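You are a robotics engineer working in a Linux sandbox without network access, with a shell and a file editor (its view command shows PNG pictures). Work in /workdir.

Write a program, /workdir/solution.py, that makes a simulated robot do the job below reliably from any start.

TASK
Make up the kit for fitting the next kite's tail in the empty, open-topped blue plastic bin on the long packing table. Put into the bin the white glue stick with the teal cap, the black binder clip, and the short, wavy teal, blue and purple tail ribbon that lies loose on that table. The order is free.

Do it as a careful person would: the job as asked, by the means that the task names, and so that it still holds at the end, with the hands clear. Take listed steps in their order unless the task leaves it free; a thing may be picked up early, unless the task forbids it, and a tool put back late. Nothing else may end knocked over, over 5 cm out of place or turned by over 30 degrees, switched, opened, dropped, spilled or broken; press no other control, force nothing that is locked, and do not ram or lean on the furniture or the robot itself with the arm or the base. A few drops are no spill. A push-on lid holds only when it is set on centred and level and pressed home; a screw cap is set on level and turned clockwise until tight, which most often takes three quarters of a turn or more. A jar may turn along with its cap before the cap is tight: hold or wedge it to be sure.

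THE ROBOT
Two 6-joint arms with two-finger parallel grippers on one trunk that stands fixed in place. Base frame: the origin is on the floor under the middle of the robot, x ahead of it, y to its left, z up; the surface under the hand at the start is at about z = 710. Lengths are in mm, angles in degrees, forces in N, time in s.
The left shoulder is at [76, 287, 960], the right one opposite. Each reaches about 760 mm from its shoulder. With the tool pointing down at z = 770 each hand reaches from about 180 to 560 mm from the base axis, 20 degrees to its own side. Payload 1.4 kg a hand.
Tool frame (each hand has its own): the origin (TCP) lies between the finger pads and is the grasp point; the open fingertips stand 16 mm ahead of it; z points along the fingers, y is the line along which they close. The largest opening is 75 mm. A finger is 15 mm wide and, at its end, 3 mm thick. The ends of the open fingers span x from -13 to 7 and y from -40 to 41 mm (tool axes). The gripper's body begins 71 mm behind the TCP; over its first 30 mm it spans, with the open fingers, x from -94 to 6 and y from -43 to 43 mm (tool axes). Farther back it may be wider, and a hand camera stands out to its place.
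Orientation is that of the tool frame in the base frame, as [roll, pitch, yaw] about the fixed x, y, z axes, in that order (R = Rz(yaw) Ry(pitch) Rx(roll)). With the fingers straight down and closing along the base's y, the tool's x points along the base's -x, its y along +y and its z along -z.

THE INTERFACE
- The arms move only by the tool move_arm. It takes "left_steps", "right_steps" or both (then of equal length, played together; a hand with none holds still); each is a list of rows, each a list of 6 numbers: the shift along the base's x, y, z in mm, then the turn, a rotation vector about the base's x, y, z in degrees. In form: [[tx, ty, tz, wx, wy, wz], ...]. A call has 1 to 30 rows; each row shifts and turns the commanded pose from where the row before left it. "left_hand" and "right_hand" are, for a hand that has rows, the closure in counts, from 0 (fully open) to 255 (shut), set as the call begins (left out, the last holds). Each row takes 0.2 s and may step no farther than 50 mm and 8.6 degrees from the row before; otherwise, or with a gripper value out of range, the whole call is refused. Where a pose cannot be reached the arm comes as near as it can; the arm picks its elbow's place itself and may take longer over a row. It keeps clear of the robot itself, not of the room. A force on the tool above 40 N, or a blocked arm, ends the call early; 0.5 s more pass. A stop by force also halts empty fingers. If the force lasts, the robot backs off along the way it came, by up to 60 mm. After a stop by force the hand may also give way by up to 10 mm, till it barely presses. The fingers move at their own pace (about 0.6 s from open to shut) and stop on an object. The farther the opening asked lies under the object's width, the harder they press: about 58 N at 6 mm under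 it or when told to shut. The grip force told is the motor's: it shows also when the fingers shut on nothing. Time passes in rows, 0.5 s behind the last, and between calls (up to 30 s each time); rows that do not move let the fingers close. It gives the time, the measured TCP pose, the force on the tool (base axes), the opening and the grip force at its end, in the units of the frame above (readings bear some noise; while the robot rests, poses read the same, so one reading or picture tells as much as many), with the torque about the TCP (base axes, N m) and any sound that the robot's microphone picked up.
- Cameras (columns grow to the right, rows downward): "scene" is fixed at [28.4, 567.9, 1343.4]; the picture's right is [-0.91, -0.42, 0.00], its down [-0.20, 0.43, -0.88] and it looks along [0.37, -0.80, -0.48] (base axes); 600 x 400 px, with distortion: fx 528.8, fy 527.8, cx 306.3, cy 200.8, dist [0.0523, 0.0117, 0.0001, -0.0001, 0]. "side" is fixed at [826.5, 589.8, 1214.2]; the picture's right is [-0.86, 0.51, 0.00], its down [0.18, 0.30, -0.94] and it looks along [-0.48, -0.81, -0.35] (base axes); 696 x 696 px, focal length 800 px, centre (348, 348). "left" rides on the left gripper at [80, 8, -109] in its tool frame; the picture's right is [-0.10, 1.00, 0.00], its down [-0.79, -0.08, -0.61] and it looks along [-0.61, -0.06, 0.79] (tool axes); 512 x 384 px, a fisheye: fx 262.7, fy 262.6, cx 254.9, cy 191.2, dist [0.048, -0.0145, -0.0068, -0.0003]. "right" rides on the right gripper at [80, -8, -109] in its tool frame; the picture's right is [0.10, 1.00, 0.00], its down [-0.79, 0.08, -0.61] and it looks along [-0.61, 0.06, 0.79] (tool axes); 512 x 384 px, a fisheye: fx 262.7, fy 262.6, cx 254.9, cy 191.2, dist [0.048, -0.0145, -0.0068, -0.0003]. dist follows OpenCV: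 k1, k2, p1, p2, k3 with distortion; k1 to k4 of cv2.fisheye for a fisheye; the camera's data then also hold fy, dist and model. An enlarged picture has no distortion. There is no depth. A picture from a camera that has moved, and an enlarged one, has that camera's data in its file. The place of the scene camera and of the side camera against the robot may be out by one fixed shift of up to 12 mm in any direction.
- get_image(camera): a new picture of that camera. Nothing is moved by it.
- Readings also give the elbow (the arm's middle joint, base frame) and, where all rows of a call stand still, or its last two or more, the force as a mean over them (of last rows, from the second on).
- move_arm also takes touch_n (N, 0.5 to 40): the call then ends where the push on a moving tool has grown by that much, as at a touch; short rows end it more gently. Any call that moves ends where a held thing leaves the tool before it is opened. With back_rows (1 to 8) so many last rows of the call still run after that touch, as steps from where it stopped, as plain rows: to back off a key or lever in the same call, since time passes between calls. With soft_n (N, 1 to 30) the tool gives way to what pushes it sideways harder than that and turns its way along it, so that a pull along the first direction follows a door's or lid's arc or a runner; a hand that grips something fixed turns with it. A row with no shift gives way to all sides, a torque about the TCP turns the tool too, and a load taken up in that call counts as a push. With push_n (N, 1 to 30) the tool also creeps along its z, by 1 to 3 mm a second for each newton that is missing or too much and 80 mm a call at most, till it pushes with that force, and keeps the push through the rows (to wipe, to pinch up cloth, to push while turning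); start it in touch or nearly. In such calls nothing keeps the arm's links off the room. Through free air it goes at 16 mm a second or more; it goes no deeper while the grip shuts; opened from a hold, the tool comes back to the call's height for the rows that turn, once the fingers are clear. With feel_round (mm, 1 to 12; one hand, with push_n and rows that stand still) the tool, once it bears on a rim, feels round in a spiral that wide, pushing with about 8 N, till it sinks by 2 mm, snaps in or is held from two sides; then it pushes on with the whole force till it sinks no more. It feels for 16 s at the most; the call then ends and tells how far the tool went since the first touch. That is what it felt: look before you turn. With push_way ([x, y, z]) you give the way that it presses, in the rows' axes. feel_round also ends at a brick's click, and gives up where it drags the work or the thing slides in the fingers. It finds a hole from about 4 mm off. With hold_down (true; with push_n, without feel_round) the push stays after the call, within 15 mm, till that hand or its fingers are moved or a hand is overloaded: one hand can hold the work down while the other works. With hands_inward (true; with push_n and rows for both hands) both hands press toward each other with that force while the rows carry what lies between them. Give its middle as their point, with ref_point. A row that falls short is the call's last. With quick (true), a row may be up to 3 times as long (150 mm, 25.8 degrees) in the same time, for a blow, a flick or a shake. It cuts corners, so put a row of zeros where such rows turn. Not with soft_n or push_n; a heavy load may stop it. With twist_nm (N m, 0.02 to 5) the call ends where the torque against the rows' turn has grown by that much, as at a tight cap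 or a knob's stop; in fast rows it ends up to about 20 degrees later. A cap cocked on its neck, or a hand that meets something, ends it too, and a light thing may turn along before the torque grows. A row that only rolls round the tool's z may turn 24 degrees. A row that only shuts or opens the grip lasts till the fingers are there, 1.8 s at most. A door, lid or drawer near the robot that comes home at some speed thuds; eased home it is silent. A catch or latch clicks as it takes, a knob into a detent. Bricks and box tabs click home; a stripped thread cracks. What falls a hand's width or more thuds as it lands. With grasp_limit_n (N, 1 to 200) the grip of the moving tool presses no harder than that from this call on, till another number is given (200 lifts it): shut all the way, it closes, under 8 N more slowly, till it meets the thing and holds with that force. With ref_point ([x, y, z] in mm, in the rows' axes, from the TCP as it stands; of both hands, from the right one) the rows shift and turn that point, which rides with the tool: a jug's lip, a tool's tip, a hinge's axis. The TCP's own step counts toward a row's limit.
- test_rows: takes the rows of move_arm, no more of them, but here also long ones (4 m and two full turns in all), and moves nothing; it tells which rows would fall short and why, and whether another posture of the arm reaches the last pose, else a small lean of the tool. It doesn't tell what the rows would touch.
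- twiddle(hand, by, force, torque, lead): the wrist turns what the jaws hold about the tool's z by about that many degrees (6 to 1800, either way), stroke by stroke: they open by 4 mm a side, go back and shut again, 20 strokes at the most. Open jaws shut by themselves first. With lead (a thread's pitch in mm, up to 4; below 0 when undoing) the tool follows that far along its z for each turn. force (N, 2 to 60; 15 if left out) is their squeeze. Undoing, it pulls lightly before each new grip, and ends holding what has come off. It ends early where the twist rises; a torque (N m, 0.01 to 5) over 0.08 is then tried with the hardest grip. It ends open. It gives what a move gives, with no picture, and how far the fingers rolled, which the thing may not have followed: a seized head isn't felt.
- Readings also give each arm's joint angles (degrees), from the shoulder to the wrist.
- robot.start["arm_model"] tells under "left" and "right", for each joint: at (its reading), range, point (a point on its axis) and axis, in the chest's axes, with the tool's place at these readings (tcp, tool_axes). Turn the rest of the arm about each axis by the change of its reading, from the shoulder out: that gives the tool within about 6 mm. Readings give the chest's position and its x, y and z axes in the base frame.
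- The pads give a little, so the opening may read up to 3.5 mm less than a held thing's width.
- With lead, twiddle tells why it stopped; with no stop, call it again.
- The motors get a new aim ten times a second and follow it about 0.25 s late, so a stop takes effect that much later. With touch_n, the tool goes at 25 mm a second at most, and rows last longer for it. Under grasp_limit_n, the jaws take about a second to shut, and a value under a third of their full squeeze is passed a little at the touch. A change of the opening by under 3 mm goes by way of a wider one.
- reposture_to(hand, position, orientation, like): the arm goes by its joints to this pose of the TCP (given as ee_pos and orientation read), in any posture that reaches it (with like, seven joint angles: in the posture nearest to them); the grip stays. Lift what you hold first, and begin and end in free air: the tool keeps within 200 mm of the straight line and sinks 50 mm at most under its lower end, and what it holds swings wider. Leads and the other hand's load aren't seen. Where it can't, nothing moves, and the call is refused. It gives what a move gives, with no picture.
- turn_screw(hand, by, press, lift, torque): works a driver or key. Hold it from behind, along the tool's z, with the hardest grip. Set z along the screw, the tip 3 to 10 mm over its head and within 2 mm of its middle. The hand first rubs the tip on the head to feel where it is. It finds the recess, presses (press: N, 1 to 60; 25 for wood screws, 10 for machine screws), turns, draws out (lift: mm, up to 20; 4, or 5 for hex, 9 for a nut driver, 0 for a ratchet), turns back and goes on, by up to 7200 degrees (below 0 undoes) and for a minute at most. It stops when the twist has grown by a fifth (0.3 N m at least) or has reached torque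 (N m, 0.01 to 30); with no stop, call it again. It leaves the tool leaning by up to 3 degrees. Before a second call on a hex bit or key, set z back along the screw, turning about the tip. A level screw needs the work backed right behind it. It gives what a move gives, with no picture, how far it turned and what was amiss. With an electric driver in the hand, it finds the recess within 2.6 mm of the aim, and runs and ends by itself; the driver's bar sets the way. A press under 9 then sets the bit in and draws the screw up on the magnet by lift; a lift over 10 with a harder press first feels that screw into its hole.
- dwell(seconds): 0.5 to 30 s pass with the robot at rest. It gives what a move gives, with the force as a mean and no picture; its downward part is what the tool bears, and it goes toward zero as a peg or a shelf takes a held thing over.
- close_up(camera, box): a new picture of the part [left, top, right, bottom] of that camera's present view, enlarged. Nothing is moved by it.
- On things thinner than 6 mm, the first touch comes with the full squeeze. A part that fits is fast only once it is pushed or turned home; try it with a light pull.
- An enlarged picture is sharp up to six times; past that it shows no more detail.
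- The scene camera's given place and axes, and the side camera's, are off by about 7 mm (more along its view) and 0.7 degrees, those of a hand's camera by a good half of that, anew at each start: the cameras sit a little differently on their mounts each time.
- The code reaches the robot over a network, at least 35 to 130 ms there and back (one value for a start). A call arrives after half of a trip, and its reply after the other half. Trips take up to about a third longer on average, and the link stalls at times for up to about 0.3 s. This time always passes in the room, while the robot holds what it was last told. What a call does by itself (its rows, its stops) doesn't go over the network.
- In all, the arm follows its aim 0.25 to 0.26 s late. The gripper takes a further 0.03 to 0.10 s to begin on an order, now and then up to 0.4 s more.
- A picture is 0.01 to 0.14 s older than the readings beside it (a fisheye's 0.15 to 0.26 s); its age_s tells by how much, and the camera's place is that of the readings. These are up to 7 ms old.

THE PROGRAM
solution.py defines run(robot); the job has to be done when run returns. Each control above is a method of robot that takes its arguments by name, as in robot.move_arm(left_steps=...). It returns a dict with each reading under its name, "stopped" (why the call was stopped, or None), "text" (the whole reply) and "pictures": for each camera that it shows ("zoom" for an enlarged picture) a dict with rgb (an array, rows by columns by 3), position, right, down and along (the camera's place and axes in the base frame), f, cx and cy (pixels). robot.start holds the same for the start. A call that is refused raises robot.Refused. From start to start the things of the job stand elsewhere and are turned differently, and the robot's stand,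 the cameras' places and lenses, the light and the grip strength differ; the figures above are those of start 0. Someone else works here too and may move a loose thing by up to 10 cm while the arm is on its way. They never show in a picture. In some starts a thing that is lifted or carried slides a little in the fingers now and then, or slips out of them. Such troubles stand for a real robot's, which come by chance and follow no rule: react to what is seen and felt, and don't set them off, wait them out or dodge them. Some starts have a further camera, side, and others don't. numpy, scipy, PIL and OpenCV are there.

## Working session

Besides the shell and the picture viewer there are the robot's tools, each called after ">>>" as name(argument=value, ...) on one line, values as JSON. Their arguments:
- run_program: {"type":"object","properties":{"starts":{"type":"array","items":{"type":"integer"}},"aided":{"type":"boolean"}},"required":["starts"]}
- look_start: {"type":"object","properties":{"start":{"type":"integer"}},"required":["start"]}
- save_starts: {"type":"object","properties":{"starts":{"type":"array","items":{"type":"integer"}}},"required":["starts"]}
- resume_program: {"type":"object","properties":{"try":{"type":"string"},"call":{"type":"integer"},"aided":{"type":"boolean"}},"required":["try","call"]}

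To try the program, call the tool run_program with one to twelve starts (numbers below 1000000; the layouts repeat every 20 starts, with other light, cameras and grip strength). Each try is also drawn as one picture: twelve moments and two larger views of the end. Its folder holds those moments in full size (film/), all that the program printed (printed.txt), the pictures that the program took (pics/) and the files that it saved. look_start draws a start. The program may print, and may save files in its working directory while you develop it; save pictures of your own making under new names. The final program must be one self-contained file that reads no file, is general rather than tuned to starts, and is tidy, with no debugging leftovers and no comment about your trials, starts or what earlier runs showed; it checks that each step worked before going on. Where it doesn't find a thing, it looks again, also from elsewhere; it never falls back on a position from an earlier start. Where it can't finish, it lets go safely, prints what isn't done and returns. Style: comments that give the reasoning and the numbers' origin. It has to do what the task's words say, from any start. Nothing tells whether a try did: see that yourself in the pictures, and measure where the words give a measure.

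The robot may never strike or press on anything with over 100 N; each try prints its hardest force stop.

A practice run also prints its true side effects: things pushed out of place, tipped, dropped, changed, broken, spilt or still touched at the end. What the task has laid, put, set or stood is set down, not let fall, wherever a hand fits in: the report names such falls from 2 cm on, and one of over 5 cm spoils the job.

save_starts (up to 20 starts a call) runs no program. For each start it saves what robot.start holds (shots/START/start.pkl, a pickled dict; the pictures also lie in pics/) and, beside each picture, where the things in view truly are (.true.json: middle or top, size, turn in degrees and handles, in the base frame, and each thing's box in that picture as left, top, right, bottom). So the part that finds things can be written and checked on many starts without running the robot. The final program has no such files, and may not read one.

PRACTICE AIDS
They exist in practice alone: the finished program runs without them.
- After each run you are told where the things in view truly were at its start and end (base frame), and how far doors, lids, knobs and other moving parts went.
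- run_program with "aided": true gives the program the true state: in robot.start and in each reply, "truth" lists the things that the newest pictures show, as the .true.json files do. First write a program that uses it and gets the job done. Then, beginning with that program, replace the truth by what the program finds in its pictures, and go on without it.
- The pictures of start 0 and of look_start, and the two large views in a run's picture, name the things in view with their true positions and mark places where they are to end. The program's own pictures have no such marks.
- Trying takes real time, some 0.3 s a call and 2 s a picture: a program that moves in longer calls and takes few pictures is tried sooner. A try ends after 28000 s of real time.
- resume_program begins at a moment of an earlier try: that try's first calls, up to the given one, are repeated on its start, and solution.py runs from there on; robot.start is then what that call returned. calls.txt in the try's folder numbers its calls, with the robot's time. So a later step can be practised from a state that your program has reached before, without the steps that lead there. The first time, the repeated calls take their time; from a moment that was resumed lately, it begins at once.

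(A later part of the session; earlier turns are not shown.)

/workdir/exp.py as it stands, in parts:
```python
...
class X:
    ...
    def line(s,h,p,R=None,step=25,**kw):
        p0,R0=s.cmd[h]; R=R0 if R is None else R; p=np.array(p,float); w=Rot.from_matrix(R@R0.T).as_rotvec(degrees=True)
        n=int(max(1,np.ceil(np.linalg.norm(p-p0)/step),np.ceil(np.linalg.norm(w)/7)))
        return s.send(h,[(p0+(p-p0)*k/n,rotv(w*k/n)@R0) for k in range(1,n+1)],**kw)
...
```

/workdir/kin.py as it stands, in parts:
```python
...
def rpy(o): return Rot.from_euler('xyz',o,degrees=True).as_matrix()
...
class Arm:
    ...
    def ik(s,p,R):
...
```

View /workdir/view/a.png

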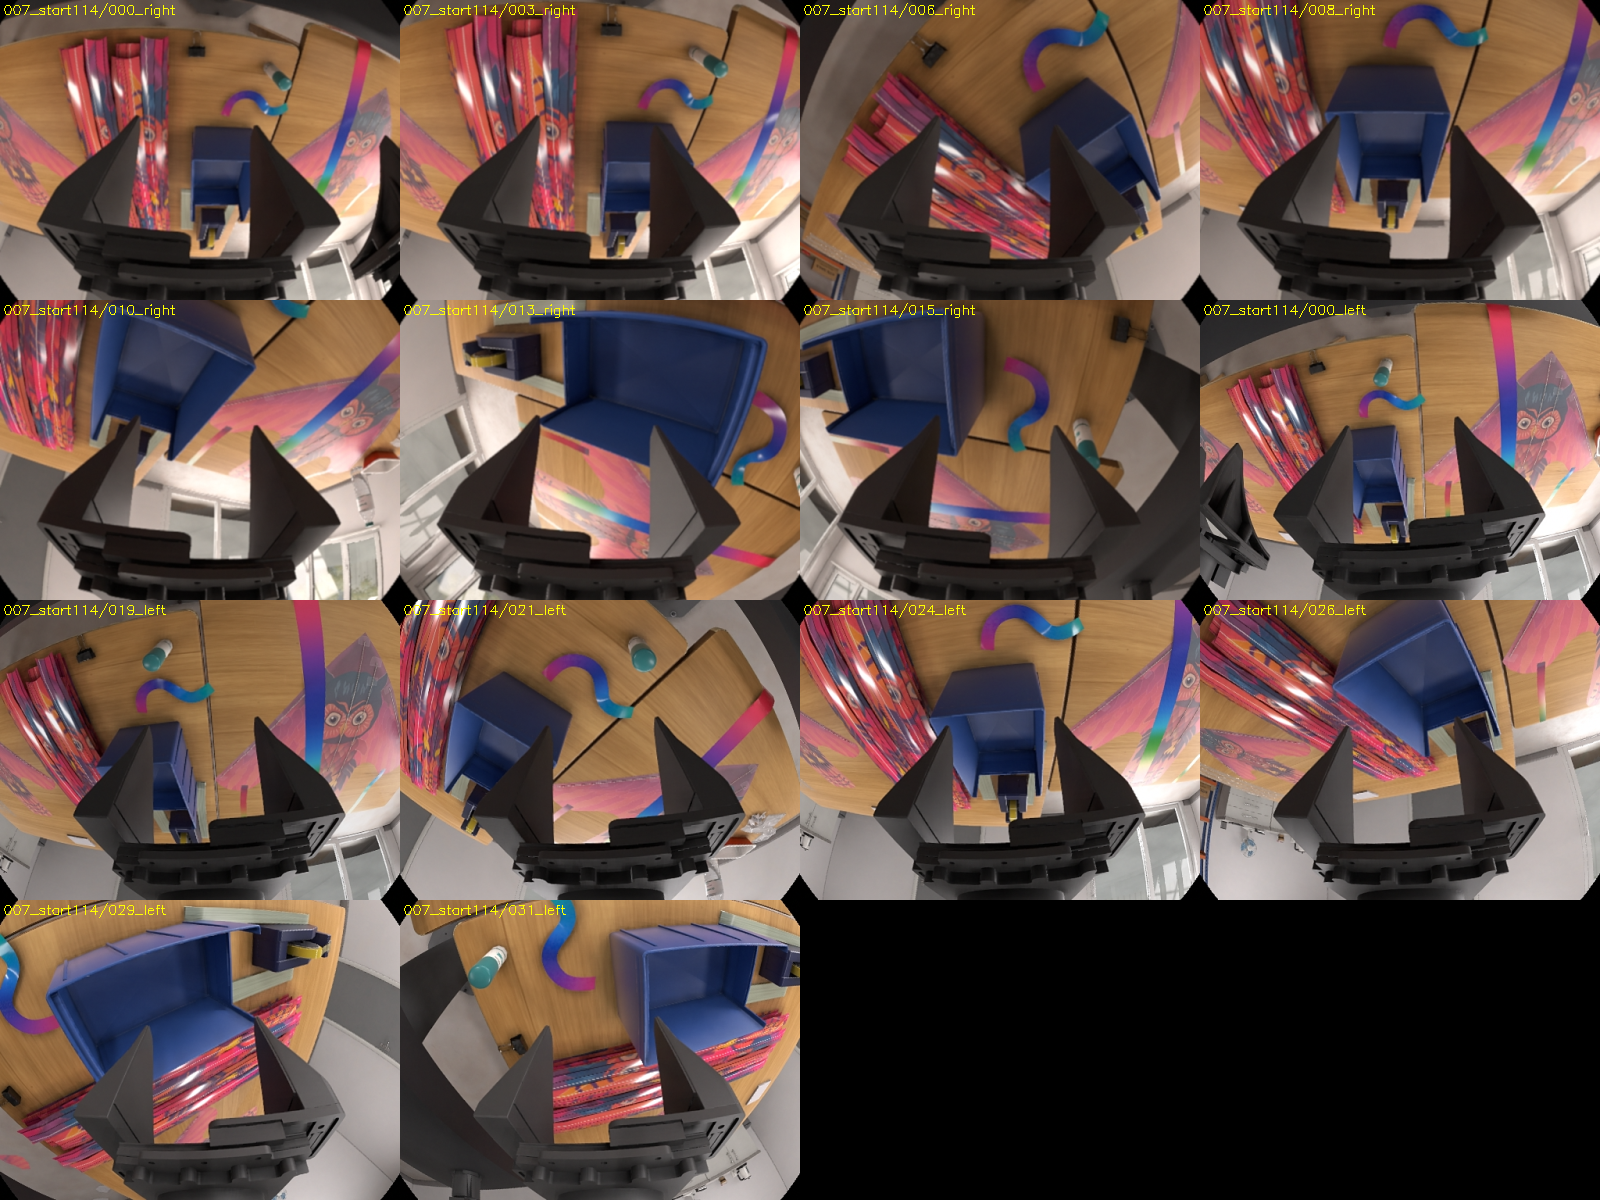

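```bash
cd /workdir; cat > lag.py <<'E'
import pickle,sys,glob,numpy as np
from kin import *
np.set_printoptions(precision=2,suppress=True,linewidth=200)
for d in sys.argv[1:]:
    L=pickle.load(open(d+'/log.pkl','rb')); st=L[0][1]; print(d)
    if 'arm_model' not in st: continue
    A={h:Arm(st,h) for h in('left','right')}; prev={h:np.array(st[h+'_joint angles'])[A[h].idx] for h in A}
    for e in L:
        if e[0]!='go': continue
        h=e[1]; q,_=A[h].ik(e[2],e[3]); r=np.array(e[4][h+'_joint angles'])[A[h].idx]
        q2,_=A[h].ik(np.array(e[4][h+'_ee_pos']),rpy(e[4][h+'_orientation']))
        print(h[0],'dq',(q-prev[h]).round(0),'lag',q2-q,'ik-read',np.abs(q2-r).max().round(2),'err',np.array(e[4][h+'_ee_pos'])-e[2]); prev[h]=q
E
python lag.py runs/007_start110 runs/007_start113 runs/005*
```

```text
runs/007_start110
l dq [-45.  -7.  18. -11.   0. -45.] lag [-0.4   0.31  0.02  0.01  0.54 -0.5 ] ik-read 0.09 err [-0.4  3.5 -1.1]
r dq [-11.   0.  15. -15.   0. -11.] lag [-0.16 -0.07 -0.77  0.56 -0.07 -0.06] ik-read 0.08 err [1.3 0.  3.6]
r dq [  5.  11.  -1. -10.   0.  50.] lag [-0.35 -0.39 -0.12  0.31 -0.03 -0.65] ik-read 0.06 err [ 0.9 -2.1  2.9]
r dq [  4.  12. -26.   6.   6. -42.] lag [-0.13 -0.35  0.1  -0.24 -0.27  0.41] ik-read 0.06 err [0.7 0.7 2.1]
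r dq [ -3.   6.  -8.  -9.  -2. -28.] lag [ 0.15 -0.52  0.23  0.43  0.16  0.24] ik-read 0.1 err [-2.5 -0.7  2.8]
r dq [  3.   9.  -4.  -9.  15. -65.] lag [-0.13 -1.02  0.88  0.03 -0.31  0.23] ik-read 0.03 err [-1.9 -2.   3.8]
r dq [  7. -15.  23.  10. -11.  11.] lag [-0.15  0.83 -0.58  0.02  0.39 -0.2 ] ik-read 0.05 err [ 2.9 -0.3 -2.9]
r dq [-54. -36.  28.  15.  -7.  37.] lag [ 0.34  0.46  0.07 -0.66  0.19  0.04] ik-read 0.08 err [ 2.7  0.5 -2.4]
l dq [ 37.  14. -11.  -3.   0.  37.] lag [-0.19 -0.44  1.15 -0.34  0.02 -0.69] ik-read 0.08 err [-2.6  3.3 -2.4]
l dq [  5.  11.  -1. -10.   0.  50.] lag [-0.31 -0.43  0.38  0.27 -0.07 -0.31] ik-read 0.03 err [-1.1  3.   1.1]
l dq [  4.  12. -26.   6.   6. -42.] lag [-0.12 -0.37 -0.06  0.35 -0.1   0.37] ik-read 0.1 err [-0.4  0.8  2.9]
l dq [ -3.   6.  -8.  -9.  -2. -28.] lag [ 0.21 -0.46 -0.07  0.59  0.3   0.29] ik-read 0.05 err [-2.2  0.3  3.7]
l dq [  3.   9.  -4.  -9.  15. -65.] lag [-0.13 -0.61 -0.19  0.59 -0.45  0.29] ik-read 0.24 err [-0.8  0.6  5.2]
l dq [  7. -15.  23.  10. -11.  11.] lag [-0.1   0.76  0.11 -0.76  0.38 -0.35] ik-read 0.13 err [ 2.7  0.  -5.4]
l dq [-54. -36.  28.  15.  -7.  37.] lag [ 0.16  0.88 -0.31 -0.5   0.21 -0.24] ik-read 0.14 err [ 3.7  0.6 -2.4]
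runs/007_start113
l dq [-33. -10.  21. -11.  -0. -33.] lag [0.56 0.04 0.03 0.06 0.82 0.76] ik-read 0.08 err [-0.3 -0.4 -0.1]
r dq [-10.   2.  13. -15.  -0. -10.] lag [ 0.27 -0.44 -0.38  0.31  0.31  0.17] ik-read 0.1 err [0.  0.7 3.6]
r dq [  5.  11.  -1. -10.   0.  50.] lag [-0.19 -0.36  0.05  0.7   0.06 -0.19] ik-read 0.2 err [-1.5 -2.8  2. ]
r dq [  4.  12. -26.   6.   6. -42.] lag [-0.34 -0.33 -0.06  0.1  -0.5   0.12] ik-read 0.07 err [ 0.7 -0.7  2.7]
r dq [ -3.   6.  -8.  -9.  -2. -28.] lag [ 0.07 -0.41  0.02  0.53  0.13  0.16] ik-read 0.1 err [-1.8 -1.   2.9]
r dq [  3.   9.  -4.  -9.  15. -65.] lag [-0.25 -0.46 -0.04  0.33 -0.39  0.24] ik-read 0.24 err [ 0.1 -1.6  3.4]
r dq [  7. -15.  23.  10. -11.  11.] lag [-0.17  0.52  0.32 -0.26  0.4  -0.01] ik-read 0.2 err [ 0.9 -2.5 -4.6]
r dq [-54. -36.  28.  15.  -7.  37.] lag [ 0.55  0.52 -0.33 -0.13  0.41  0.15] ik-read 0.12 err [ 2.3  0.8 -0.7]
l dq [ 37.  14. -11.  -3.   0.  37.] lag [-0.03 -0.48  0.44  0.49 -0.03 -0.23] ik-read 0.11 err [-3.4  2.3  1. ]
l dq [  5.  11.  -1. -10.   0.  50.] lag [-0.29 -0.45 -0.01  0.56  0.02 -0.39] ik-read 0.07 err [-0.4  2.7  2.8]
l dq [  4.  12. -26.   6.   6. -42.] lag [-0.25 -0.71  0.7  -0.41 -0.19  0.4 ] ik-read 0.11 err [0.2 1.2 2. ]
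l dq [ -3.   6.  -8.  -9.  -2. -28.] lag [ 0.27 -0.52  0.06  0.75  0.41  0.46] ik-read 0.16 err [-3.3  0.7  3.4]
l dq [  3.   9.  -4.  -9.  15. -65.] lag [-0.28 -0.61  0.09  0.11 -0.35  0.19] ik-read 0.08 err [0.6 1.6 4.3]
l dq [  7. -15.  23.  10. -11.  11.] lag [-0.07  0.82 -0.36 -0.05  0.11 -0.18] ik-read 0.13 err [ 1.4 -0.2 -4. ]
l dq [-54. -36.  28.  15.  -7.  37.] lag [ 0.41  0.23 -0.18 -0.5   0.35 -0.19] ik-read 0.13 err [ 3.  -0.1 -0.5]
runs/005_start0
r dq [-35. -13.  25. -12.   0. -35.] lag [-0.31  0.54 -0.86  0.58  0.33 -0.11] ik-read 0.07 err [ 1.1 -2.4  1.7]
l dq [ -8.  30.  -3. -30.  -3.  56.] lag [ 0.51 -0.15 -0.58  0.9   0.4  -0.11] ik-read 0.18 err [-2.07 -1.86  3.12]
l dq [  0.  11.   8. -18.   0.   0.] lag [ 0.14 -0.69 -0.13 -0.02  0.37 -0.14] ik-read 0.08 err [ 2.72 -1.67  5.21]
l dq [ 0.  1.  0. -1.  0.  0.] lag [ 0.13 -0.63 -0.14  0.12  0.36 -0.15] ik-read 0.07 err [ 2.12 -1.27  4.71]
l dq [ 0.  1.  0. -1.  0.  0.] lag [ 0.1  -0.66 -0.13  0.05  0.36 -0.18] ik-read 0.06 err [ 2.62 -1.27  4.91]
l dq [ 0.  1.  0. -1.  0.  0.] lag [ 0.12 -0.39 -0.34  0.18  0.35 -0.17] ik-read 0.17 err [ 2.42 -1.37  3.71]
l dq [ 0.  1.  0. -1.  0.  0.] lag [ 0.16 -0.52 -0.37  0.34  0.35 -0.13] ik-read 0.13 err [ 2.32 -1.67  4.71]
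l dq [ 0.  1.  0. -1.  0.  0.] lag [ 0.14 -0.56 -0.33  0.25  0.36 -0.15] ik-read 0.14 err [ 2.72 -1.67  4.91]
l dq [ 0.  1.  0. -1.  0.  0.] lag [ 0.13 -0.67 -0.14  0.17  0.36 -0.16] ik-read 0.11 err [ 2.32 -1.37  5.01]
l dq [ 0.  1.  0. -1.  0.  0.] lag [ 0.11 -0.58 -0.19  0.23  0.35 -0.18] ik-read 0.14 err [ 2.22 -1.17  4.51]
l dq [ 0.  1.  0. -1.  0.  0.] lag [ 0.12 -0.77 -0.24  0.47  0.35 -0.17] ik-read 0.16 err [ 2.32 -1.27  6.01]
l dq [ 0.  1.  0. -1.  0.  0.] lag [ 0.15 -1.31 -0.24  1.    0.35 -0.14] ik-read 0.17 err [ 2.22 -1.47  9.71]
l dq [ 0.  1. -0. -1.  0.  0.] lag [ 0.15 -1.86 -0.14  1.46  0.35 -0.14] ik-read 0.1 err [ 2.02 -1.37 13.21]
l dq [ 0.  1. -0. -1.  0.  0.] lag [-0.01 -2.41 -0.09  1.94  0.15 -0.19] ik-read 0.08 err [ 2.42 -0.87 17.01]
l dq [ 0.  1. -0. -1.  0.  0.] lag [ 0.07 -2.86 -0.14  2.53 -0.16 -0.19] ik-read 0.16 err [ 1.52 -2.07 20.61]
l dq [0. 0. 0. 0. 0. 0.] lag [-0.02 -2.87 -0.07  3.27 -0.33 -0.61] ik-read 0.08 err [-1.68  0.03 20.31]
l dq [ 0. -7. -0.  7.  0.  0.] lag [-0.1   1.02  0.22 -0.21 -0.37 -0.63] ik-read 0.17 err [-4.18  2.13 -7.79]
l dq [  0. -10.  -8.  18.   0.   0.] lag [ 0.    0.9   0.1  -0.18 -0.35 -0.41] ik-read 0.16 err [-2.08  0.03 -6.59]
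l dq [  0.  12.   8. -21.   0.   0.] lag [-0.19 -0.24 -0.89  0.36 -0.36 -0.53] ik-read 0.07 err [ 4.72 -2.37  5.31]
l dq [0. 0. 0. 0. 0. 0.] lag [-0.14 -0.25 -0.83  0.31 -0.14 -0.19] ik-read 0.1 err [ 4.92 -2.17  5.01]
l dq [  0. -13.  -8.  21.   0.   0.] lag [-0.13  0.47  0.58 -0.33 -0.14 -0.25] ik-read 0.06 err [-2.08  1.93 -5.79]
```

```bash
cd /workdir; cat > data.py <<'E'
import pickle,glob,numpy as np
def survey(n):
    d=glob.glob(f'/workdir/runs/00[67]_start{n}')[0]; L=pickle.load(open(d+'/log.pkl','rb')); st=L[0][1]
    V=[(h,st,st['pictures'][h]) for h in('left','right')]+[(e[1],e[2],e[3]['pictures'][e[1]]) for e in L if e[0]=='img' and e[1] in('left','right')]
    T={}
    for t in st.get('truth',[]): T[t['name']]=t
    for e in L:
        if e[0]=='img':
            for t in e[3].get('truth',[]): T[t['name']]=t
    return st,V,T
E
cat > t1.py <<'E'
from data import *
import cv2
out=[]
for n in (100,103,107,111,114,118):
    st,V,T=survey(n)
    for h in('left','right'):
        S=np.array([v[2]['rgb'] for v in V if v[0]==h]).astype(np.float32)
        ch=(S.max(-1)-S.min(-1))
        im=np.percentile(ch,75,axis=0)
        out.append(cv2.resize(np.clip(im*2,0,255).astype(np.uint8)[110:270,110:400],None,fx=1.4,fy=1.4))
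cv2.imwrite('view/a.png',np.vstack([np.hstack(out[i:i+4]) for i in range(0,12,4)]))
print(V[0][2].keys(), V[3][2].keys(), T['glue stick'],T['binder clip'],T['bin marked TAILS'],T['curled ribbon'])
E
python t1.py
```

```text
dict_keys(['position', 'right', 'down', 'along', 'f', 'cx', 'cy', 'fy', 'dist', 'model', 'age_s', 'rgb']) dict_keys(['position', 'right', 'down', 'along', 'f', 'cx', 'cy', 'fy', 'dist', 'model', 'age_s', 'rgb']) {'name': 'glue stick', 'centre': [300.0, 32.0, 758.0], 'size': [25.0, 24.0, 97.0], 'yaw': -160.0, 'tilt': 0, 'foot_top_z': [710.0, 807.0]} {'name': 'binder clip', 'centre': [353.0, 38.0, 718.0], 'size': [32.0, 53.0, 17.0], 'yaw': -16.0, 'tilt': 0, 'foot_top_z': [710.0, 727.0]} {'name': 'bin marked TAILS', 'centre': [606.0, 0.0, 772.0], 'size': [150.0, 235.0, 125.0], 'yaw': 92.0, 'tilt': 0, 'foot_top_z': [710.0, 835.0], 'handles': [[720.0, 4.0, 775.0]]} {'name': 'curled ribbon', 'centre': [422.0, 89.0, 714.0], 'corners': [[408.0, 167.0, 710.0], [417.0, 26.0, 715.0], [459.0, 16.0, 710.0], [426.0, 177.0, 710.0]], 'top_z': 720.0}
```

View /workdir/view/a.png

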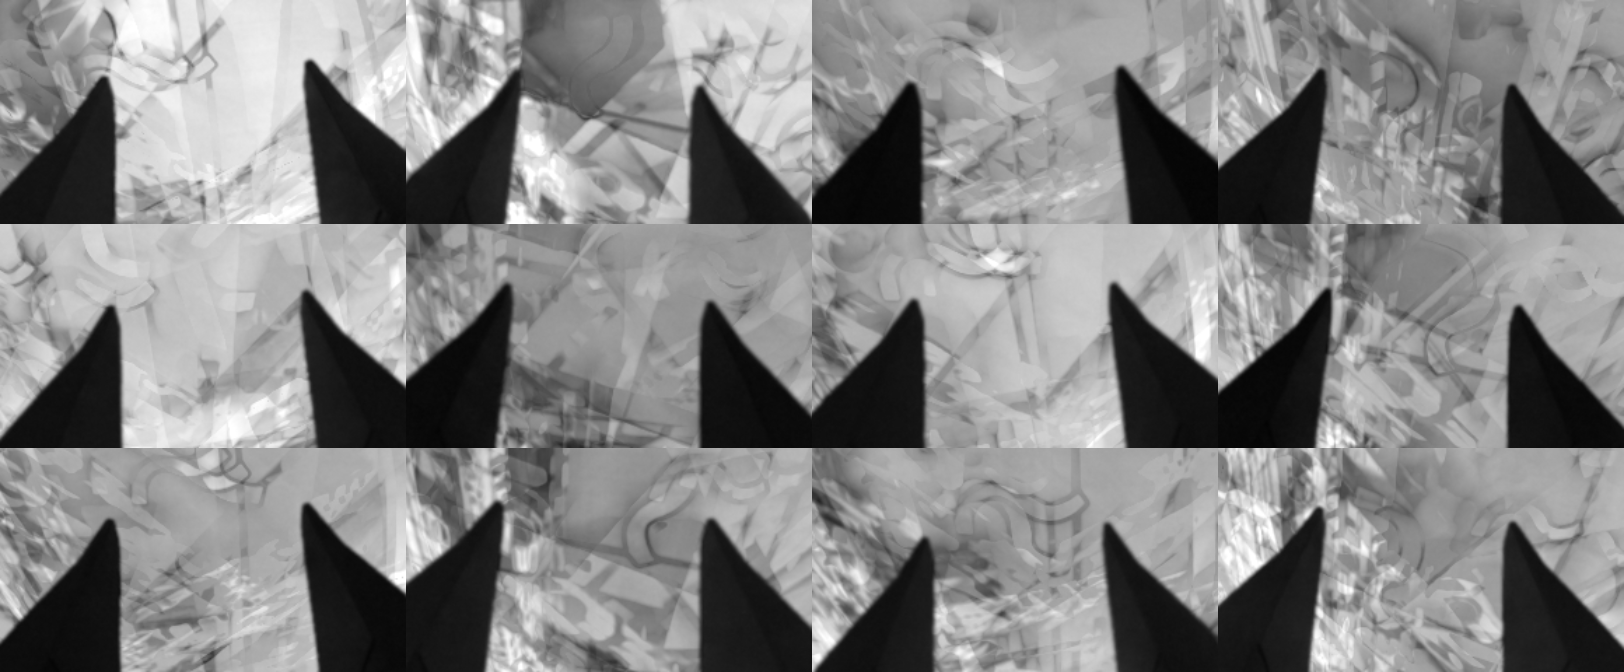

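```bash
mkdir -p /workdir/src; cd /workdir; cat > src/p0_head.py <<'E'
"""Put the binder clip, the tail ribbon and the glue stick into the blue bin.

The motors' readings are off by degrees, so the hand cameras first survey the
table and calibrate both arms from their own pictures. Each thing is then found
by fitting its shape to the pictures, looked at again from close by, picked up,
carried along a path checked against a model of the hand, and set down on the
bin's floor. The stick goes last because, standing in the bin, it would be in
the hand's way. Lengths are in mm, angles in degrees, forces in N.
"""
from itertools import combinations, product

import cv2
import numpy as np
from scipy.optimize import minimize
from scipy.spatial.transform import Rotation

E
cat > src/p1_geometry.py <<'E'

# ------------------------------------------------------------------ geometry

TABLE = 710.0                       # height of the table top, from the task
DOWN = np.diag([-1.0, 1.0, -1.0])   # fingers straight down, closing along y
UP = np.array([0.0, 0.0, 1.0])
HANDS = ('right', 'left')
SIDE = {'left': 1, 'right': -1}
OPEN = 75.0                         # widest opening
TIP = 16.0                          # fingertips ahead of the TCP


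def turn(vector):
    """Rotation matrices of rotation vectors in degrees, of any leading shape."""
    vector = np.radians(np.asarray(vector, float))
    flat = Rotation.from_rotvec(vector.reshape(-1, 3)).as_matrix()
    return flat.reshape(vector.shape[:-1] + (3, 3))


def turn_between(R_from, R_to):
    return Rotation.from_matrix(R_to @ R_from.T).as_rotvec(degrees=True)


def about(axis, angle):
    return turn(np.multiply.outer(angle, np.eye(3)[axis]))


def attitude(yaw, pitch=0.0, roll=0.0):
    """Tool axes. At yaw 0 the camera is on the robot's side of the fingers;
    pitch points the fingers away from the camera's side and keeps both tips
    level; roll leans the hand along the closing line."""
    return about(2, yaw) @ about(1, -np.asarray(pitch)) @ about(0, roll) @ DOWN


def heading(yaw):
    return np.array([np.cos(np.radians(yaw)), np.sin(np.radians(yaw)), 0.0])


def bearing(vector):
    return np.degrees(np.arctan2(vector[..., 1], vector[..., 0]))


def norm(vector):
    return np.linalg.norm(vector, axis=-1)


def unit(vector):
    return vector / (norm(vector)[..., None] + 1e-12)


def apply(R, vector):
    return np.einsum('...ij,...j->...i', R, vector)


def squared_up(R):
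    """The nearest true rotation to axes that were given rounded."""
    u, _, v = np.linalg.svd(R)
    return u @ v


def read_pose(reply, hand):
    angles = reply[hand + '_orientation']
    return (np.array(reply[hand + '_ee_pos'], float),
            Rotation.from_euler('xyz', angles, degrees=True).as_matrix())


class Arm:
    """Kinematics of one arm, and the errors between its read and true poses."""

    def __init__(self, start, hand):
        model = start['arm_model'][hand]
        real = [i for i, axis in enumerate(model['axis']) if norm(axis) > 0.5]
        chest = np.array(start['chest axes']).T
        origin = np.array(start['chest position'])
        self.at = np.array(model['at'])[real]
        self.range = np.array(model['range'])[real]
        self.points = np.array(model['point'])[real] @ chest.T + origin
        self.axes = unit(np.array(model['axis'])[real] @ chest.T)
        self.tcp = chest @ model['tcp'] + origin
        self.tool = squared_up(chest @ np.array(model['tool_axes']).T)

        # The link lengths are taken from a posture with the upper arm upright,
        # the forearm ahead and the tool pointing down.
        p, R, joints, axes = self.chain(np.array([0.0, 0, 90, 90, 90, 0]))
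        self.signs = np.sign([axes[0][2], axes[4][0], axes[5][2]])
        self.base = joints[0][:2]
        self.shoulder = np.array([joints[1][0] - joints[0][0], joints[1][2]])
        self.upper = norm((joints[2] - joints[1])[[0, 2]])
        ahead, up = (joints[3] - joints[2])[[0, 2]]
        self.fore = np.hypot(ahead, up)
        self.crank = np.degrees(np.arctan2(ahead, up))
        wrist = np.array([joints[5][0], joints[5][1], joints[4][2]])
        self.link = joints[3][2] - wrist[2]
        self.wrist_to_tcp = R.T @ (p - wrist)

        # Joint offsets (6), shift of the base (3), shift and turn of the
        # camera on its mount (3 + 3). calibrate() fills them in.
        self.errors = np.zeros(15)
        picture = start['pictures'][hand]
        p, R = read_pose(start, hand)
        axes = np.array([picture['right'], picture['down'], picture['along']]).T
        self.mount = R.T @ (picture['position'] - p), R.T @ squared_up(axes)

    def chain(self, q):
        R, shift, joints, axes = np.eye(3), np.zeros(3), [], []
        for i, (point, axis) in enumerate(zip(self.points, self.axes)):
            joints.append(apply(R, point) + shift)
            axes.append(apply(R, axis))
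            step = turn(np.multiply.outer(q[..., i] - self.at[i], axis))
            shift = apply(R, point - apply(step, point)) + shift
            R = R @ step
        return apply(R, self.tcp) + shift, R @ self.tool, joints, axes

    def forward(self, q):
        return self.chain(q)[:2]

    def inverse(self, p, R):
        """Elbow-up joint angles, and the degrees left to the nearest limit."""
        wrist = p - R @ self.wrist_to_tcp
        out = wrist[..., :2] - self.base
        swing = np.arctan2(out[..., 1], out[..., 0])
        local = about(2, -np.degrees(swing)) @ R
        x, z = local[..., 0], local[..., 2]
        lean = np.arctan2(z[..., 0], -z[..., 2])
        side = np.arcsin(np.clip(z[..., 1], -1, 1))
        ahead = x[..., 0] * np.cos(lean) + x[..., 2] * np.sin(lean)
        along = x[..., 0] * np.sin(lean) - x[..., 2] * np.cos(lean)
        spin = np.arctan2(along * np.sin(side) - x[..., 1] * np.cos(side), -ahead)
        u = norm(out) - self.link * np.sin(lean) - self.shoulder[0]
        v = wrist[..., 2] + self.link * np.cos(lean) - self.shoulder[1]
        span = np.hypot(u, v)
        cosine = (span ** 2 - self.upper ** 2 - self.fore ** 2) / (2 * self.upper * self.fore)
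        bend = np.arccos(np.clip(cosine, -1, 1))
        lift = np.degrees(np.arctan2(u, v) - np.arctan2(
            self.fore * np.sin(bend), self.upper + self.fore * np.cos(bend)))
        elbow = np.degrees(bend) - self.crank + 90
        q = np.stack([self.signs[0] * np.degrees(swing), lift, elbow,
                      180 - np.degrees(lean) - lift - elbow,
                      90 + self.signs[1] * np.degrees(side),
                      self.signs[2] * np.degrees(spin)], -1)
        margin = np.minimum(q - self.range[:, 0], self.range[:, 1] - q).min(-1)
        # Within 15 degrees of straight the elbow leaves no reach for corrections.
        straight = np.where(cosine < 1, np.degrees(bend), self.upper + self.fore - span)
        return q, np.minimum(margin, straight - 15)

    def true_pose(self, q, errors=None):
        errors = self.errors if errors is None else errors
        p, R = self.forward(q + errors[:6])
        return p + errors[6:9], R

    def joints_for(self, p, R):
        """Joint readings at which the tool truly has this pose, and their margin."""
        q, margin = self.inverse(p - self.errors[6:9], R)
        q = q - self.errors[:6]
        within = np.minimum(q - self.range[:, 0], self.range[:, 1] - q).min(-1)
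        return q, np.minimum(margin, within)

    def camera_on_tool(self, errors=None):
        errors = self.errors if errors is None else errors
        return self.mount[0] + errors[9:12], turn(errors[12:15]) @ self.mount[1]

    def camera_pose(self, q, errors=None):
        p, R = self.true_pose(q, errors)
        offset, axes = self.camera_on_tool(errors)
        return p + R @ offset, R @ axes


class View:
    """A picture of a hand's fisheye camera with the joint readings beside it."""

    def __init__(self, arm, hand, picture, reply):
        self.arm, self.hand = arm, hand
        self.rgb = np.asarray(picture['rgb'], np.uint8)
        self.focal = np.array([picture['f'], picture['fy']])
        self.centre = np.array([picture['cx'], picture['cy']])
        self.dist = picture['dist']
        self.q = arm.inverse(*read_pose(reply, hand))[0]
        self.gap = reply[hand + '_finger_gap']
        self.place()

    def place(self):
        self.position, self.axes = self.arm.camera_pose(self.q)

    def stretch(self, angle):
        k, a = self.dist, angle * angle
        return 1 + a * (k[0] + a * (k[1] + a * (k[2] + a * k[3])))

    def pixels(self, local):
        """Pixels of points given in the camera's own axes."""
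        angle = np.arctan2(norm(local[..., :2]), local[..., 2])
        # The lens's polynomial folds back beyond the picture's corners.
        radius = np.where(angle < 1.25, angle * self.stretch(angle), 5.0)
        return unit(local[..., :2]) * radius[..., None] * self.focal + self.centre

    def project(self, points):
        return self.pixels((points - self.position) @ self.axes)

    def local_rays(self, pixels):
        plane = (pixels - self.centre) / self.focal
        angle = radius = norm(plane)
        for _ in range(6):
            angle = radius / self.stretch(angle)
        return np.concatenate([unit(plane) * np.sin(angle)[..., None],
                               np.cos(angle)[..., None]], -1)

    def rays(self, pixels):
        return self.local_rays(pixels) @ self.axes.T

    def on_level(self, pixels, height):
        rays = self.rays(pixels)
        reach = (height - self.position[2]) / np.minimum(rays[..., 2], -1e-3)
        return self.position + rays * reach[..., None]

    def sample(self, image, points):
        """An image of this view, resampled at a 2-D array of points."""
        at = self.project(points).astype(np.float32)
        return cv2.remap(image, at[..., 0], at[..., 1], cv2.INTER_LINEAR)


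def level_grid(x_range, y_range, height, step):
    x, y = np.meshgrid(np.arange(*x_range, step), np.arange(*y_range, step), indexing='ij')
    return np.stack([x, y, np.full(x.shape, height)], -1).astype(float)

E
cat > src/p2_calib.py <<'E'

# --------------------------------------------------------------- calibration

# Expected sizes of Arm.errors. The task gives 2 to 6 degrees and some mm at the
# hand, and about 4 mm and 0.4 degrees for its camera.
ERROR_SIZES = np.array([2, 2, 2, 3, 3, 3, 4, 4, 4, 4, 4, 4, 0.4, 0.4, 0.4])
# What one posture may differ from that by sag and play: mm, then degrees.
PLAY = np.array([1.0, 1.0, 1.0, 0.25, 0.25, 0.25])
# The corner of a fingertip that stands out farthest in the hand's camera:
# tool x, distance outside the pad, tool z.
TIP_CORNER = (6.0, 1.5, 16.0)


def fingertips(views):
    """Pixels of the two open fingertips. The fingers are the only thing that
    stays grey while the colourful table passes behind them."""
    stack = np.array([view.rgb for view in views], np.float32)
    colour = np.percentile(stack.max(-1) - stack.min(-1), 80, axis=0)
    view, tips = views[0], []
    offset, axes = view.arm.camera_on_tool()
    for side in (-1, 1):
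        corner = np.array(TIP_CORNER) * [1, side, 1] + [0, side * view.gap / 2, 0]
        u, v = view.pixels((corner - offset) @ axes).astype(int)
        left, top = u - 35, v - 30
        window = cv2.resize(colour[top:v + 50, left:u + 35], None, fx=4, fy=4,
                            interpolation=cv2.INTER_LINEAR)
        grey, ground = np.percentile(window, 10), np.median(window[:160])
        finger = (window < grey + 0.35 * (ground - grey)).astype(np.uint8)
        finger = cv2.morphologyEx(finger, cv2.MORPH_OPEN, disc(5))
        _, labels = cv2.connectedComponents(finger)
        rows, columns = np.nonzero(labels == np.bincount(labels[-1], finger[-1]).argmax())
        end = rows < rows.min() + 8
        found = (np.array([columns[end].mean(), rows.min()]) + 0.5) / 4 - 0.5
        tips.append((corner, found + [left, top]))
    return tips


def disc(radius):
    return cv2.getStructuringElement(cv2.MORPH_ELLIPSE, (2 * radius + 1, 2 * radius + 1))


def table_features(view):
    """SIFT features of the picture laid flat on the table, where all views look alike."""
    grid = level_grid((150, 900), (-500, 600), TABLE, 1.0)
    usable = view.sample(cv2.erode(free_of_hand(view, 14), disc(3)), grid)
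    usable[norm(grid - view.position) > 750] = 0
    flat = view.sample(cv2.cvtColor(view.rgb, cv2.COLOR_RGB2GRAY), grid)
    # The low threshold takes in the wood's faint grain.
    sift = cv2.SIFT_create(nfeatures=2500, contrastThreshold=0.008, edgeThreshold=15)
    keys, marks = sift.detectAndCompute(flat, usable)
    if len(keys) < 20:
        return None
    places = grid[0, 0] + np.array([(key.pt[1], key.pt[0], 0) for key in keys])
    return places, unit(places - view.position) @ view.axes, np.sqrt(marks / marks.sum(1)[:, None])


def matched_rays(views):
    """For every feature seen twice: the two views' numbers and their local rays."""
    features = [table_features(view) for view in views]
    matches = []
    for i, j in combinations([k for k, f in enumerate(features) if f], 2):
        (places_i, rays_i, marks_i), (places_j, rays_j, marks_j) = features[i], features[j]
        cost = 2 - 2 * marks_i @ marks_j.T
        # Two uncalibrated views disagree by up to 90 mm on the table.
        for axis in (0, 1):
            cost[np.abs(np.subtract.outer(places_i[:, axis], places_j[:, axis])) > 90] = 4
        best = cost.argmin(1)
        first, second = np.partition(cost, 1, axis=1)[:, :2].T
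        mutual = cost.argmin(0)[best] == np.arange(len(best))
        good = np.nonzero(mutual & (first < 0.6 * second) & (first < 0.3))[0]
        if len(good) < 12:
            continue
        _, inliers = cv2.findHomography(places_i[good, :2], places_j[best[good], :2],
                                        cv2.RANSAC, 3.0)
        if inliers is not None and inliers.sum() >= 10:
            good = good[inliers[:, 0] > 0]
            matches.append((np.full(len(good), i), np.full(len(good), j),
                            rays_i[good], rays_j[best[good]]))
    return [np.concatenate(column) for column in zip(*matches)]


def calibrate(arms, views):
    """Fit both arms' errors so that the views agree with each other, with the
    table's height and with the fingertips. Returns the median miss in pixels
    and the number of matches of each hand."""
    own = {hand: [k for k, view in enumerate(views) if view.hand == hand] for hand in HANDS}
    tips = {hand: fingertips([views[k] for k in own[hand]]) for hand in HANDS}
    matches = matched_rays(views)
    if not matches:
        return np.inf, dict.fromkeys(HANDS, 0)
    first, second, rays_1, rays_2 = matches
    q = np.array([view.q for view in views])
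    focal = views[0].focal[0]
    sizes = np.concatenate([ERROR_SIZES, ERROR_SIZES, np.tile(PLAY, len(views))])

    def misses(x):
        """Pixels by which rays fail to meet, and to meet on the table; the
        height at which they meet; pixels by which the fingertips are off."""
        places, axes, at_tips = np.zeros((len(views), 3)), np.zeros((len(views), 3, 3)), []
        for hand, errors in zip(HANDS, x[:30].reshape(2, 15)):
            places[own[hand]], axes[own[hand]] = arms[hand].camera_pose(q[own[hand]], errors)
            offset, mount = arms[hand].camera_on_tool(errors)
            at_tips += [views[own[hand][0]].pixels((corner - offset) @ mount) - seen
                        for corner, seen in tips[hand]]
        play = x[30:].reshape(-1, 6)
        places, axes = places + play[:, :3], turn(play[:, 3:]) @ axes
        a, b = apply(axes[first], rays_1), apply(axes[second], rays_2)
        base = places[second] - places[first]
        normal = unit(np.cross(base, a))
        across = np.cross(normal, b)
        spot = a * ((TABLE - places[first, 2]) / a[:, 2])[:, None] - base
        reach = (base * across).sum(1) / ((a * across).sum(1) + 1e-9)
        return ((normal * b).sum(1) * focal, (unit(spot) * across).sum(1) * focal,
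                places[first, 2] + reach * a[:, 2], np.concatenate(at_tips))

    def residuals(x):
        apart, off_table, _, at_tips = misses(x)
        return np.concatenate([apart, off_table, at_tips, x / sizes])

    x = np.concatenate([arms[hand].errors for hand in HANDS] + [np.zeros(6 * len(views))])
    # The table's height counts only once the rays meet, and only for features
    # near it: the rolled kites lie 20 to 40 mm higher and would tilt the fit.
    for scale, band in ((20, 0), (8, 0), (3, 0), (1, 0), (1, 12), (1, 8), (0.7, 5), (0.5, 5)):
        apart, off_table, heights, at_tips = misses(x)
        on_table = np.abs(heights - TABLE) < band
        weights = np.concatenate([
            0.5 / np.hypot(1, apart / scale),
            0.5 / np.hypot(1, off_table / (scale + band / 4)) * on_table,
            TIP_WEIGHT / np.hypot(1, at_tips / (3 * scale)), np.ones(len(x))])
        now = residuals(x)
        slopes = np.array([residuals(x + 1e-3 * e) - now for e in np.eye(len(x))]).T / 1e-3
        x = x - np.linalg.lstsq(slopes * weights[:, None], now * weights, rcond=None)[0]
    for hand, errors in zip(HANDS, x[:30].reshape(2, 15)):
        arms[hand].errors = errors
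    for view in views:
        view.place()
    DBG.update(x=x, tips=tips, m=misses(x))
    counts = {hand: int(np.isin([first, second], own[hand]).any(0).sum()) for hand in HANDS}
    return np.median(np.abs(misses(x)[0])), counts

TIP_WEIGHT = 1.0
DBG = {}

def free_of_hand(view, margin):
    """Mask of the pixels that the view's own hand and the lens's rim leave free."""
    offset, axes = view.arm.camera_on_tool()
    mask = np.zeros(view.rgb.shape[:2], np.uint8)
    for part in hand_parts(view.gap):
        corners = view.pixels((part - offset) @ axes)
        cv2.fillConvexPoly(mask, cv2.convexHull(corners.round().astype(np.int32)), 1)
    mask = 1 - cv2.dilate(mask, disc(margin))
    rows, columns = np.indices(mask.shape)
    mask[np.hypot(columns - view.centre[0], rows - view.centre[1]) > 275] = 0
    return mask


def outline(corners, step=9.0):
    """Points along a closed chain of corners."""
    corners = np.array(corners, float)
    return np.vstack([np.linspace(a, b, int(norm(b - a) / step) + 1, endpoint=False)
                      for a, b in zip(corners, np.roll(corners, -1, axis=0))])


# A finger as sections from its tip to its root, measured in the hand cameras'
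# pictures: tool z, x of its slanted back edge, its thickness outside the pad.
FINGER = ((16, -7, 3), (-11, -32, 9), (-39, -58, 19), (-52, -77, 25), (-57, -94, 25),
          (-71, -94, 25))
FINGER_FRONT = 6.0


def hand_parts(gap):
    """Convex pieces of the hand that its own camera sees, in tool axes."""
    parts = [outline([(6, -44, -71), (6, 44, -71), (-94, 44, -71), (-94, -44, -71)]),
             outline([(6, -44, -71), (6, 44, -71), (6, 44, -110), (6, -44, -110)])]
    for side, (near, far) in product((-1, 1), zip(FINGER, FINGER[1:])):
        parts.append(np.array([(x, side * (gap / 2 + out), z) for z, back, thick in (near, far)
                               for x in (back, FINGER_FRONT) for out in (0, thick)], float))
    return parts
E
cat > build.sh <<'E'
cd /workdir; cat src/p*.py > sol.py
E
sh build.sh; cat > t2.py <<'E'
from data import *
import sol,time,sys,cv2,pickle
from sol import *
np.set_printoptions(precision=1,suppress=True,linewidth=220)
sol.TIP_WEIGHT=float(sys.argv[1])
out={}
for n in map(int,sys.argv[2:]):
    st,V,T=survey(n); t0=time.time()
    arms={h:Arm(st,h) for h in HANDS}; views=[View(arms[h],h,c,r) for h,r,c in V]
    if n==100:
        im=[v.rgb*(0.5+0.5*free_of_hand(v,4)[...,None]) for v in views[:4]]
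        cv2.imwrite('view/a.png',np.vstack([np.hstack(im[:2]),np.hstack(im[2:])])[...,::-1])
    r=calibrate(arms,views); m=DBG['m']
    print(n,'%.2f'%r[0],r[1],'%.1fs'%(time.time()-t0),'flat',(np.abs(m[2]-710)<5).sum(),'play',np.abs(DBG['x'][30:].reshape(-1,6)).max(0))
    for k,h in enumerate(HANDS): print('   ',h[0],arms[h].errors,'tips',m[3][4*k:4*k+4])
    out[n]=({h:arms[h].errors for h in HANDS},DBG['x'][30:].reshape(-1,6),m[3])
pickle.dump(out,open(f'cal_{sys.argv[1]}_{sys.argv[2]}.pkl','wb'))
E
OMP_NUM_THREADS=1 python t2.py 0 100 101 102 103 & OMP_NUM_THREADS=1 python t2.py 0 104 105 106 107 > o2.txt; wait; cat o2.txt
```

```text
100 0.31 {'right': 1619, 'left': 2097} 19.8s flat 1342 play [0.9 0.4 0.8 0.1 0.2 0.3]
    r [ 1.6  0.9 -1.4  0.2  0.8 -1.1 -0.9 -0.5  1.   7.   0.9 -3.2 -0.3  0.  -0. ] tips [-3.4  0.2 -1.1 -0.9]
    l [-0.8  1.1  0.1  2.1  2.   0.7  0.9  0.5 -0.6 -4.3 -1.2  0.9  0.2 -0.3  0. ] tips [ 3.4 -5.3 -3.7 -5.2]
101 0.29 {'right': 2212, 'left': 2306} 19.1s flat 2032 play [0.8 0.8 0.6 0.2 0.4 0.3]
    r [-2.7  0.7 -0.2  0.4 -1.2  2.9  2.  -3.3  1.1  3.3  2.1 -0.4 -0.2  0.   0. ] tips [ 0.6 -1.1 -2.3 -1.8]
    l [ 2.5  0.6 -0.6 -6.   0.2 -1.3 -2.   3.3  1.1 -5.4  1.2 -3.5  0.  -0.2 -0. ] tips [ 2.6 -3.8 -1.2 -3. ]
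102 0.29 {'right': 1870, 'left': 2095} 22.9s flat 1703 play [0.9 0.5 0.9 0.1 0.2 0.3]
    r [ 1.1  0.7 -0.7  3.   1.6  0.5 -0.7 -0.6  1.3  0.5  1.7 -3.5 -0.3 -0.1 -0. ] tips [ 1.4 -1.4 -0.6  0. ]
    l [-0.8  1.1 -0.3  4.7  1.4  1.7  0.7  0.6 -0.3  4.8  0.5 -0.7  0.2 -0.2 -0. ] tips [ 3.5 -2.9 -0.7 -2.5]
103 0.35 {'right': 1283, 'left': 1077} 19.4s flat 705 play [0.5 0.5 0.2 0.1 0.2 0.2]
    r [ 0.3  0.6  0.   0.4  0.7  2.1 -0.3 -1.8  0.1  2.   2.7 -1.8 -0.   0.2 -0. ] tips [ 0.2 -2.2 -1.9 -2.2]
    l [-0.4  1.5  0.2  0.3 -1.4  1.2  0.3  1.8 -0.8 -5.4  0.3  1.5  0.1 -0.1 -0. ] tips [  2.4 -10.2  -6.8 -10.6]
104 0.31 {'right': 1103, 'left': 1924} 18.8s flat 977 play [0.5 0.3 0.7 0.1 0.1 0.3]
    r [-1.2  0.5 -0.1  2.3  0.7 -5.6  1.1 -1.  -0.7  2.4 -0.5  0.1 -0.1  0.1 -0.1] tips [ 0.1 -4.3 -3.9 -4.5]
    l [ 1.7  1.  -1.4 -0.8  0.3 -2.3 -1.1  1.   2.8 -3.8 -0.4 -4.4 -0.2 -0.3  0. ] tips [-0.2  0.1 -1.7 -0.2]
105 0.33 {'right': 1198, 'left': 1180} 17.9s flat 617 play [0.5 0.4 0.5 0.2 0.1 0.2]
    r [ 1.   0.4 -0.1  0.3  1.3 -0.6 -1.  -1.6 -0.2 -2.7 -1.3  0.2 -0.3 -0.   0. ] tips [-0.9 -2.1 -4.  -3.5]
    l [-1.5  1.4 -0.6  3.  -1.4 -0.5  1.   1.6  1.9  3.2  0.2 -3.1  0.1  0.1  0. ] tips [ 2.  -2.4 -1.5 -2.4]
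106 0.31 {'right': 1503, 'left': 1859} 19.9s flat 888 play [0.8 0.6 0.4 0.1 0.2 0.2]
    r [-0.5  0.5 -1.   3.3  0.8 -2.3  0.5 -2.8  1.7  3.4  0.8 -6.2 -0.  -0.  -0.1] tips [-2.   1.3 -0.5  2.2]
    l [ 0.8  0.9 -0.3 -0.7 -0.4  2.8 -0.5  2.8 -0.  -6.2  0.1  1.3 -0.1 -0.4 -0.1] tips [ 2.5 -4.  -2.9 -3.9]
107 0.33 {'right': 1591, 'left': 2003} 20.1s flat 1766 play [0.7 0.6 0.7 0.3 0.4 0.3]
    r [ 1.1  0.8 -0.5 -2.   2.1 -1.8 -0.6  0.7 -0.4 -4.4 -0.6  2.9 -0.3 -0.1 -0. ] tips [ 1.9 -3.5 -2.3 -4.7]
    l [-0.5  0.7 -0.1 -0.3  1.2  3.3  0.6 -0.7  0.6  2.4 -2.2 -0.9 -0.3 -0.6 -0. ] tips [ 1.5 -2.8 -1.8 -3.7][ WARN:0@1.182] global loadsave.cpp:1063 imwrite_ Unsupported depth image for selected encoder is fallbacked to CV_8U.
```

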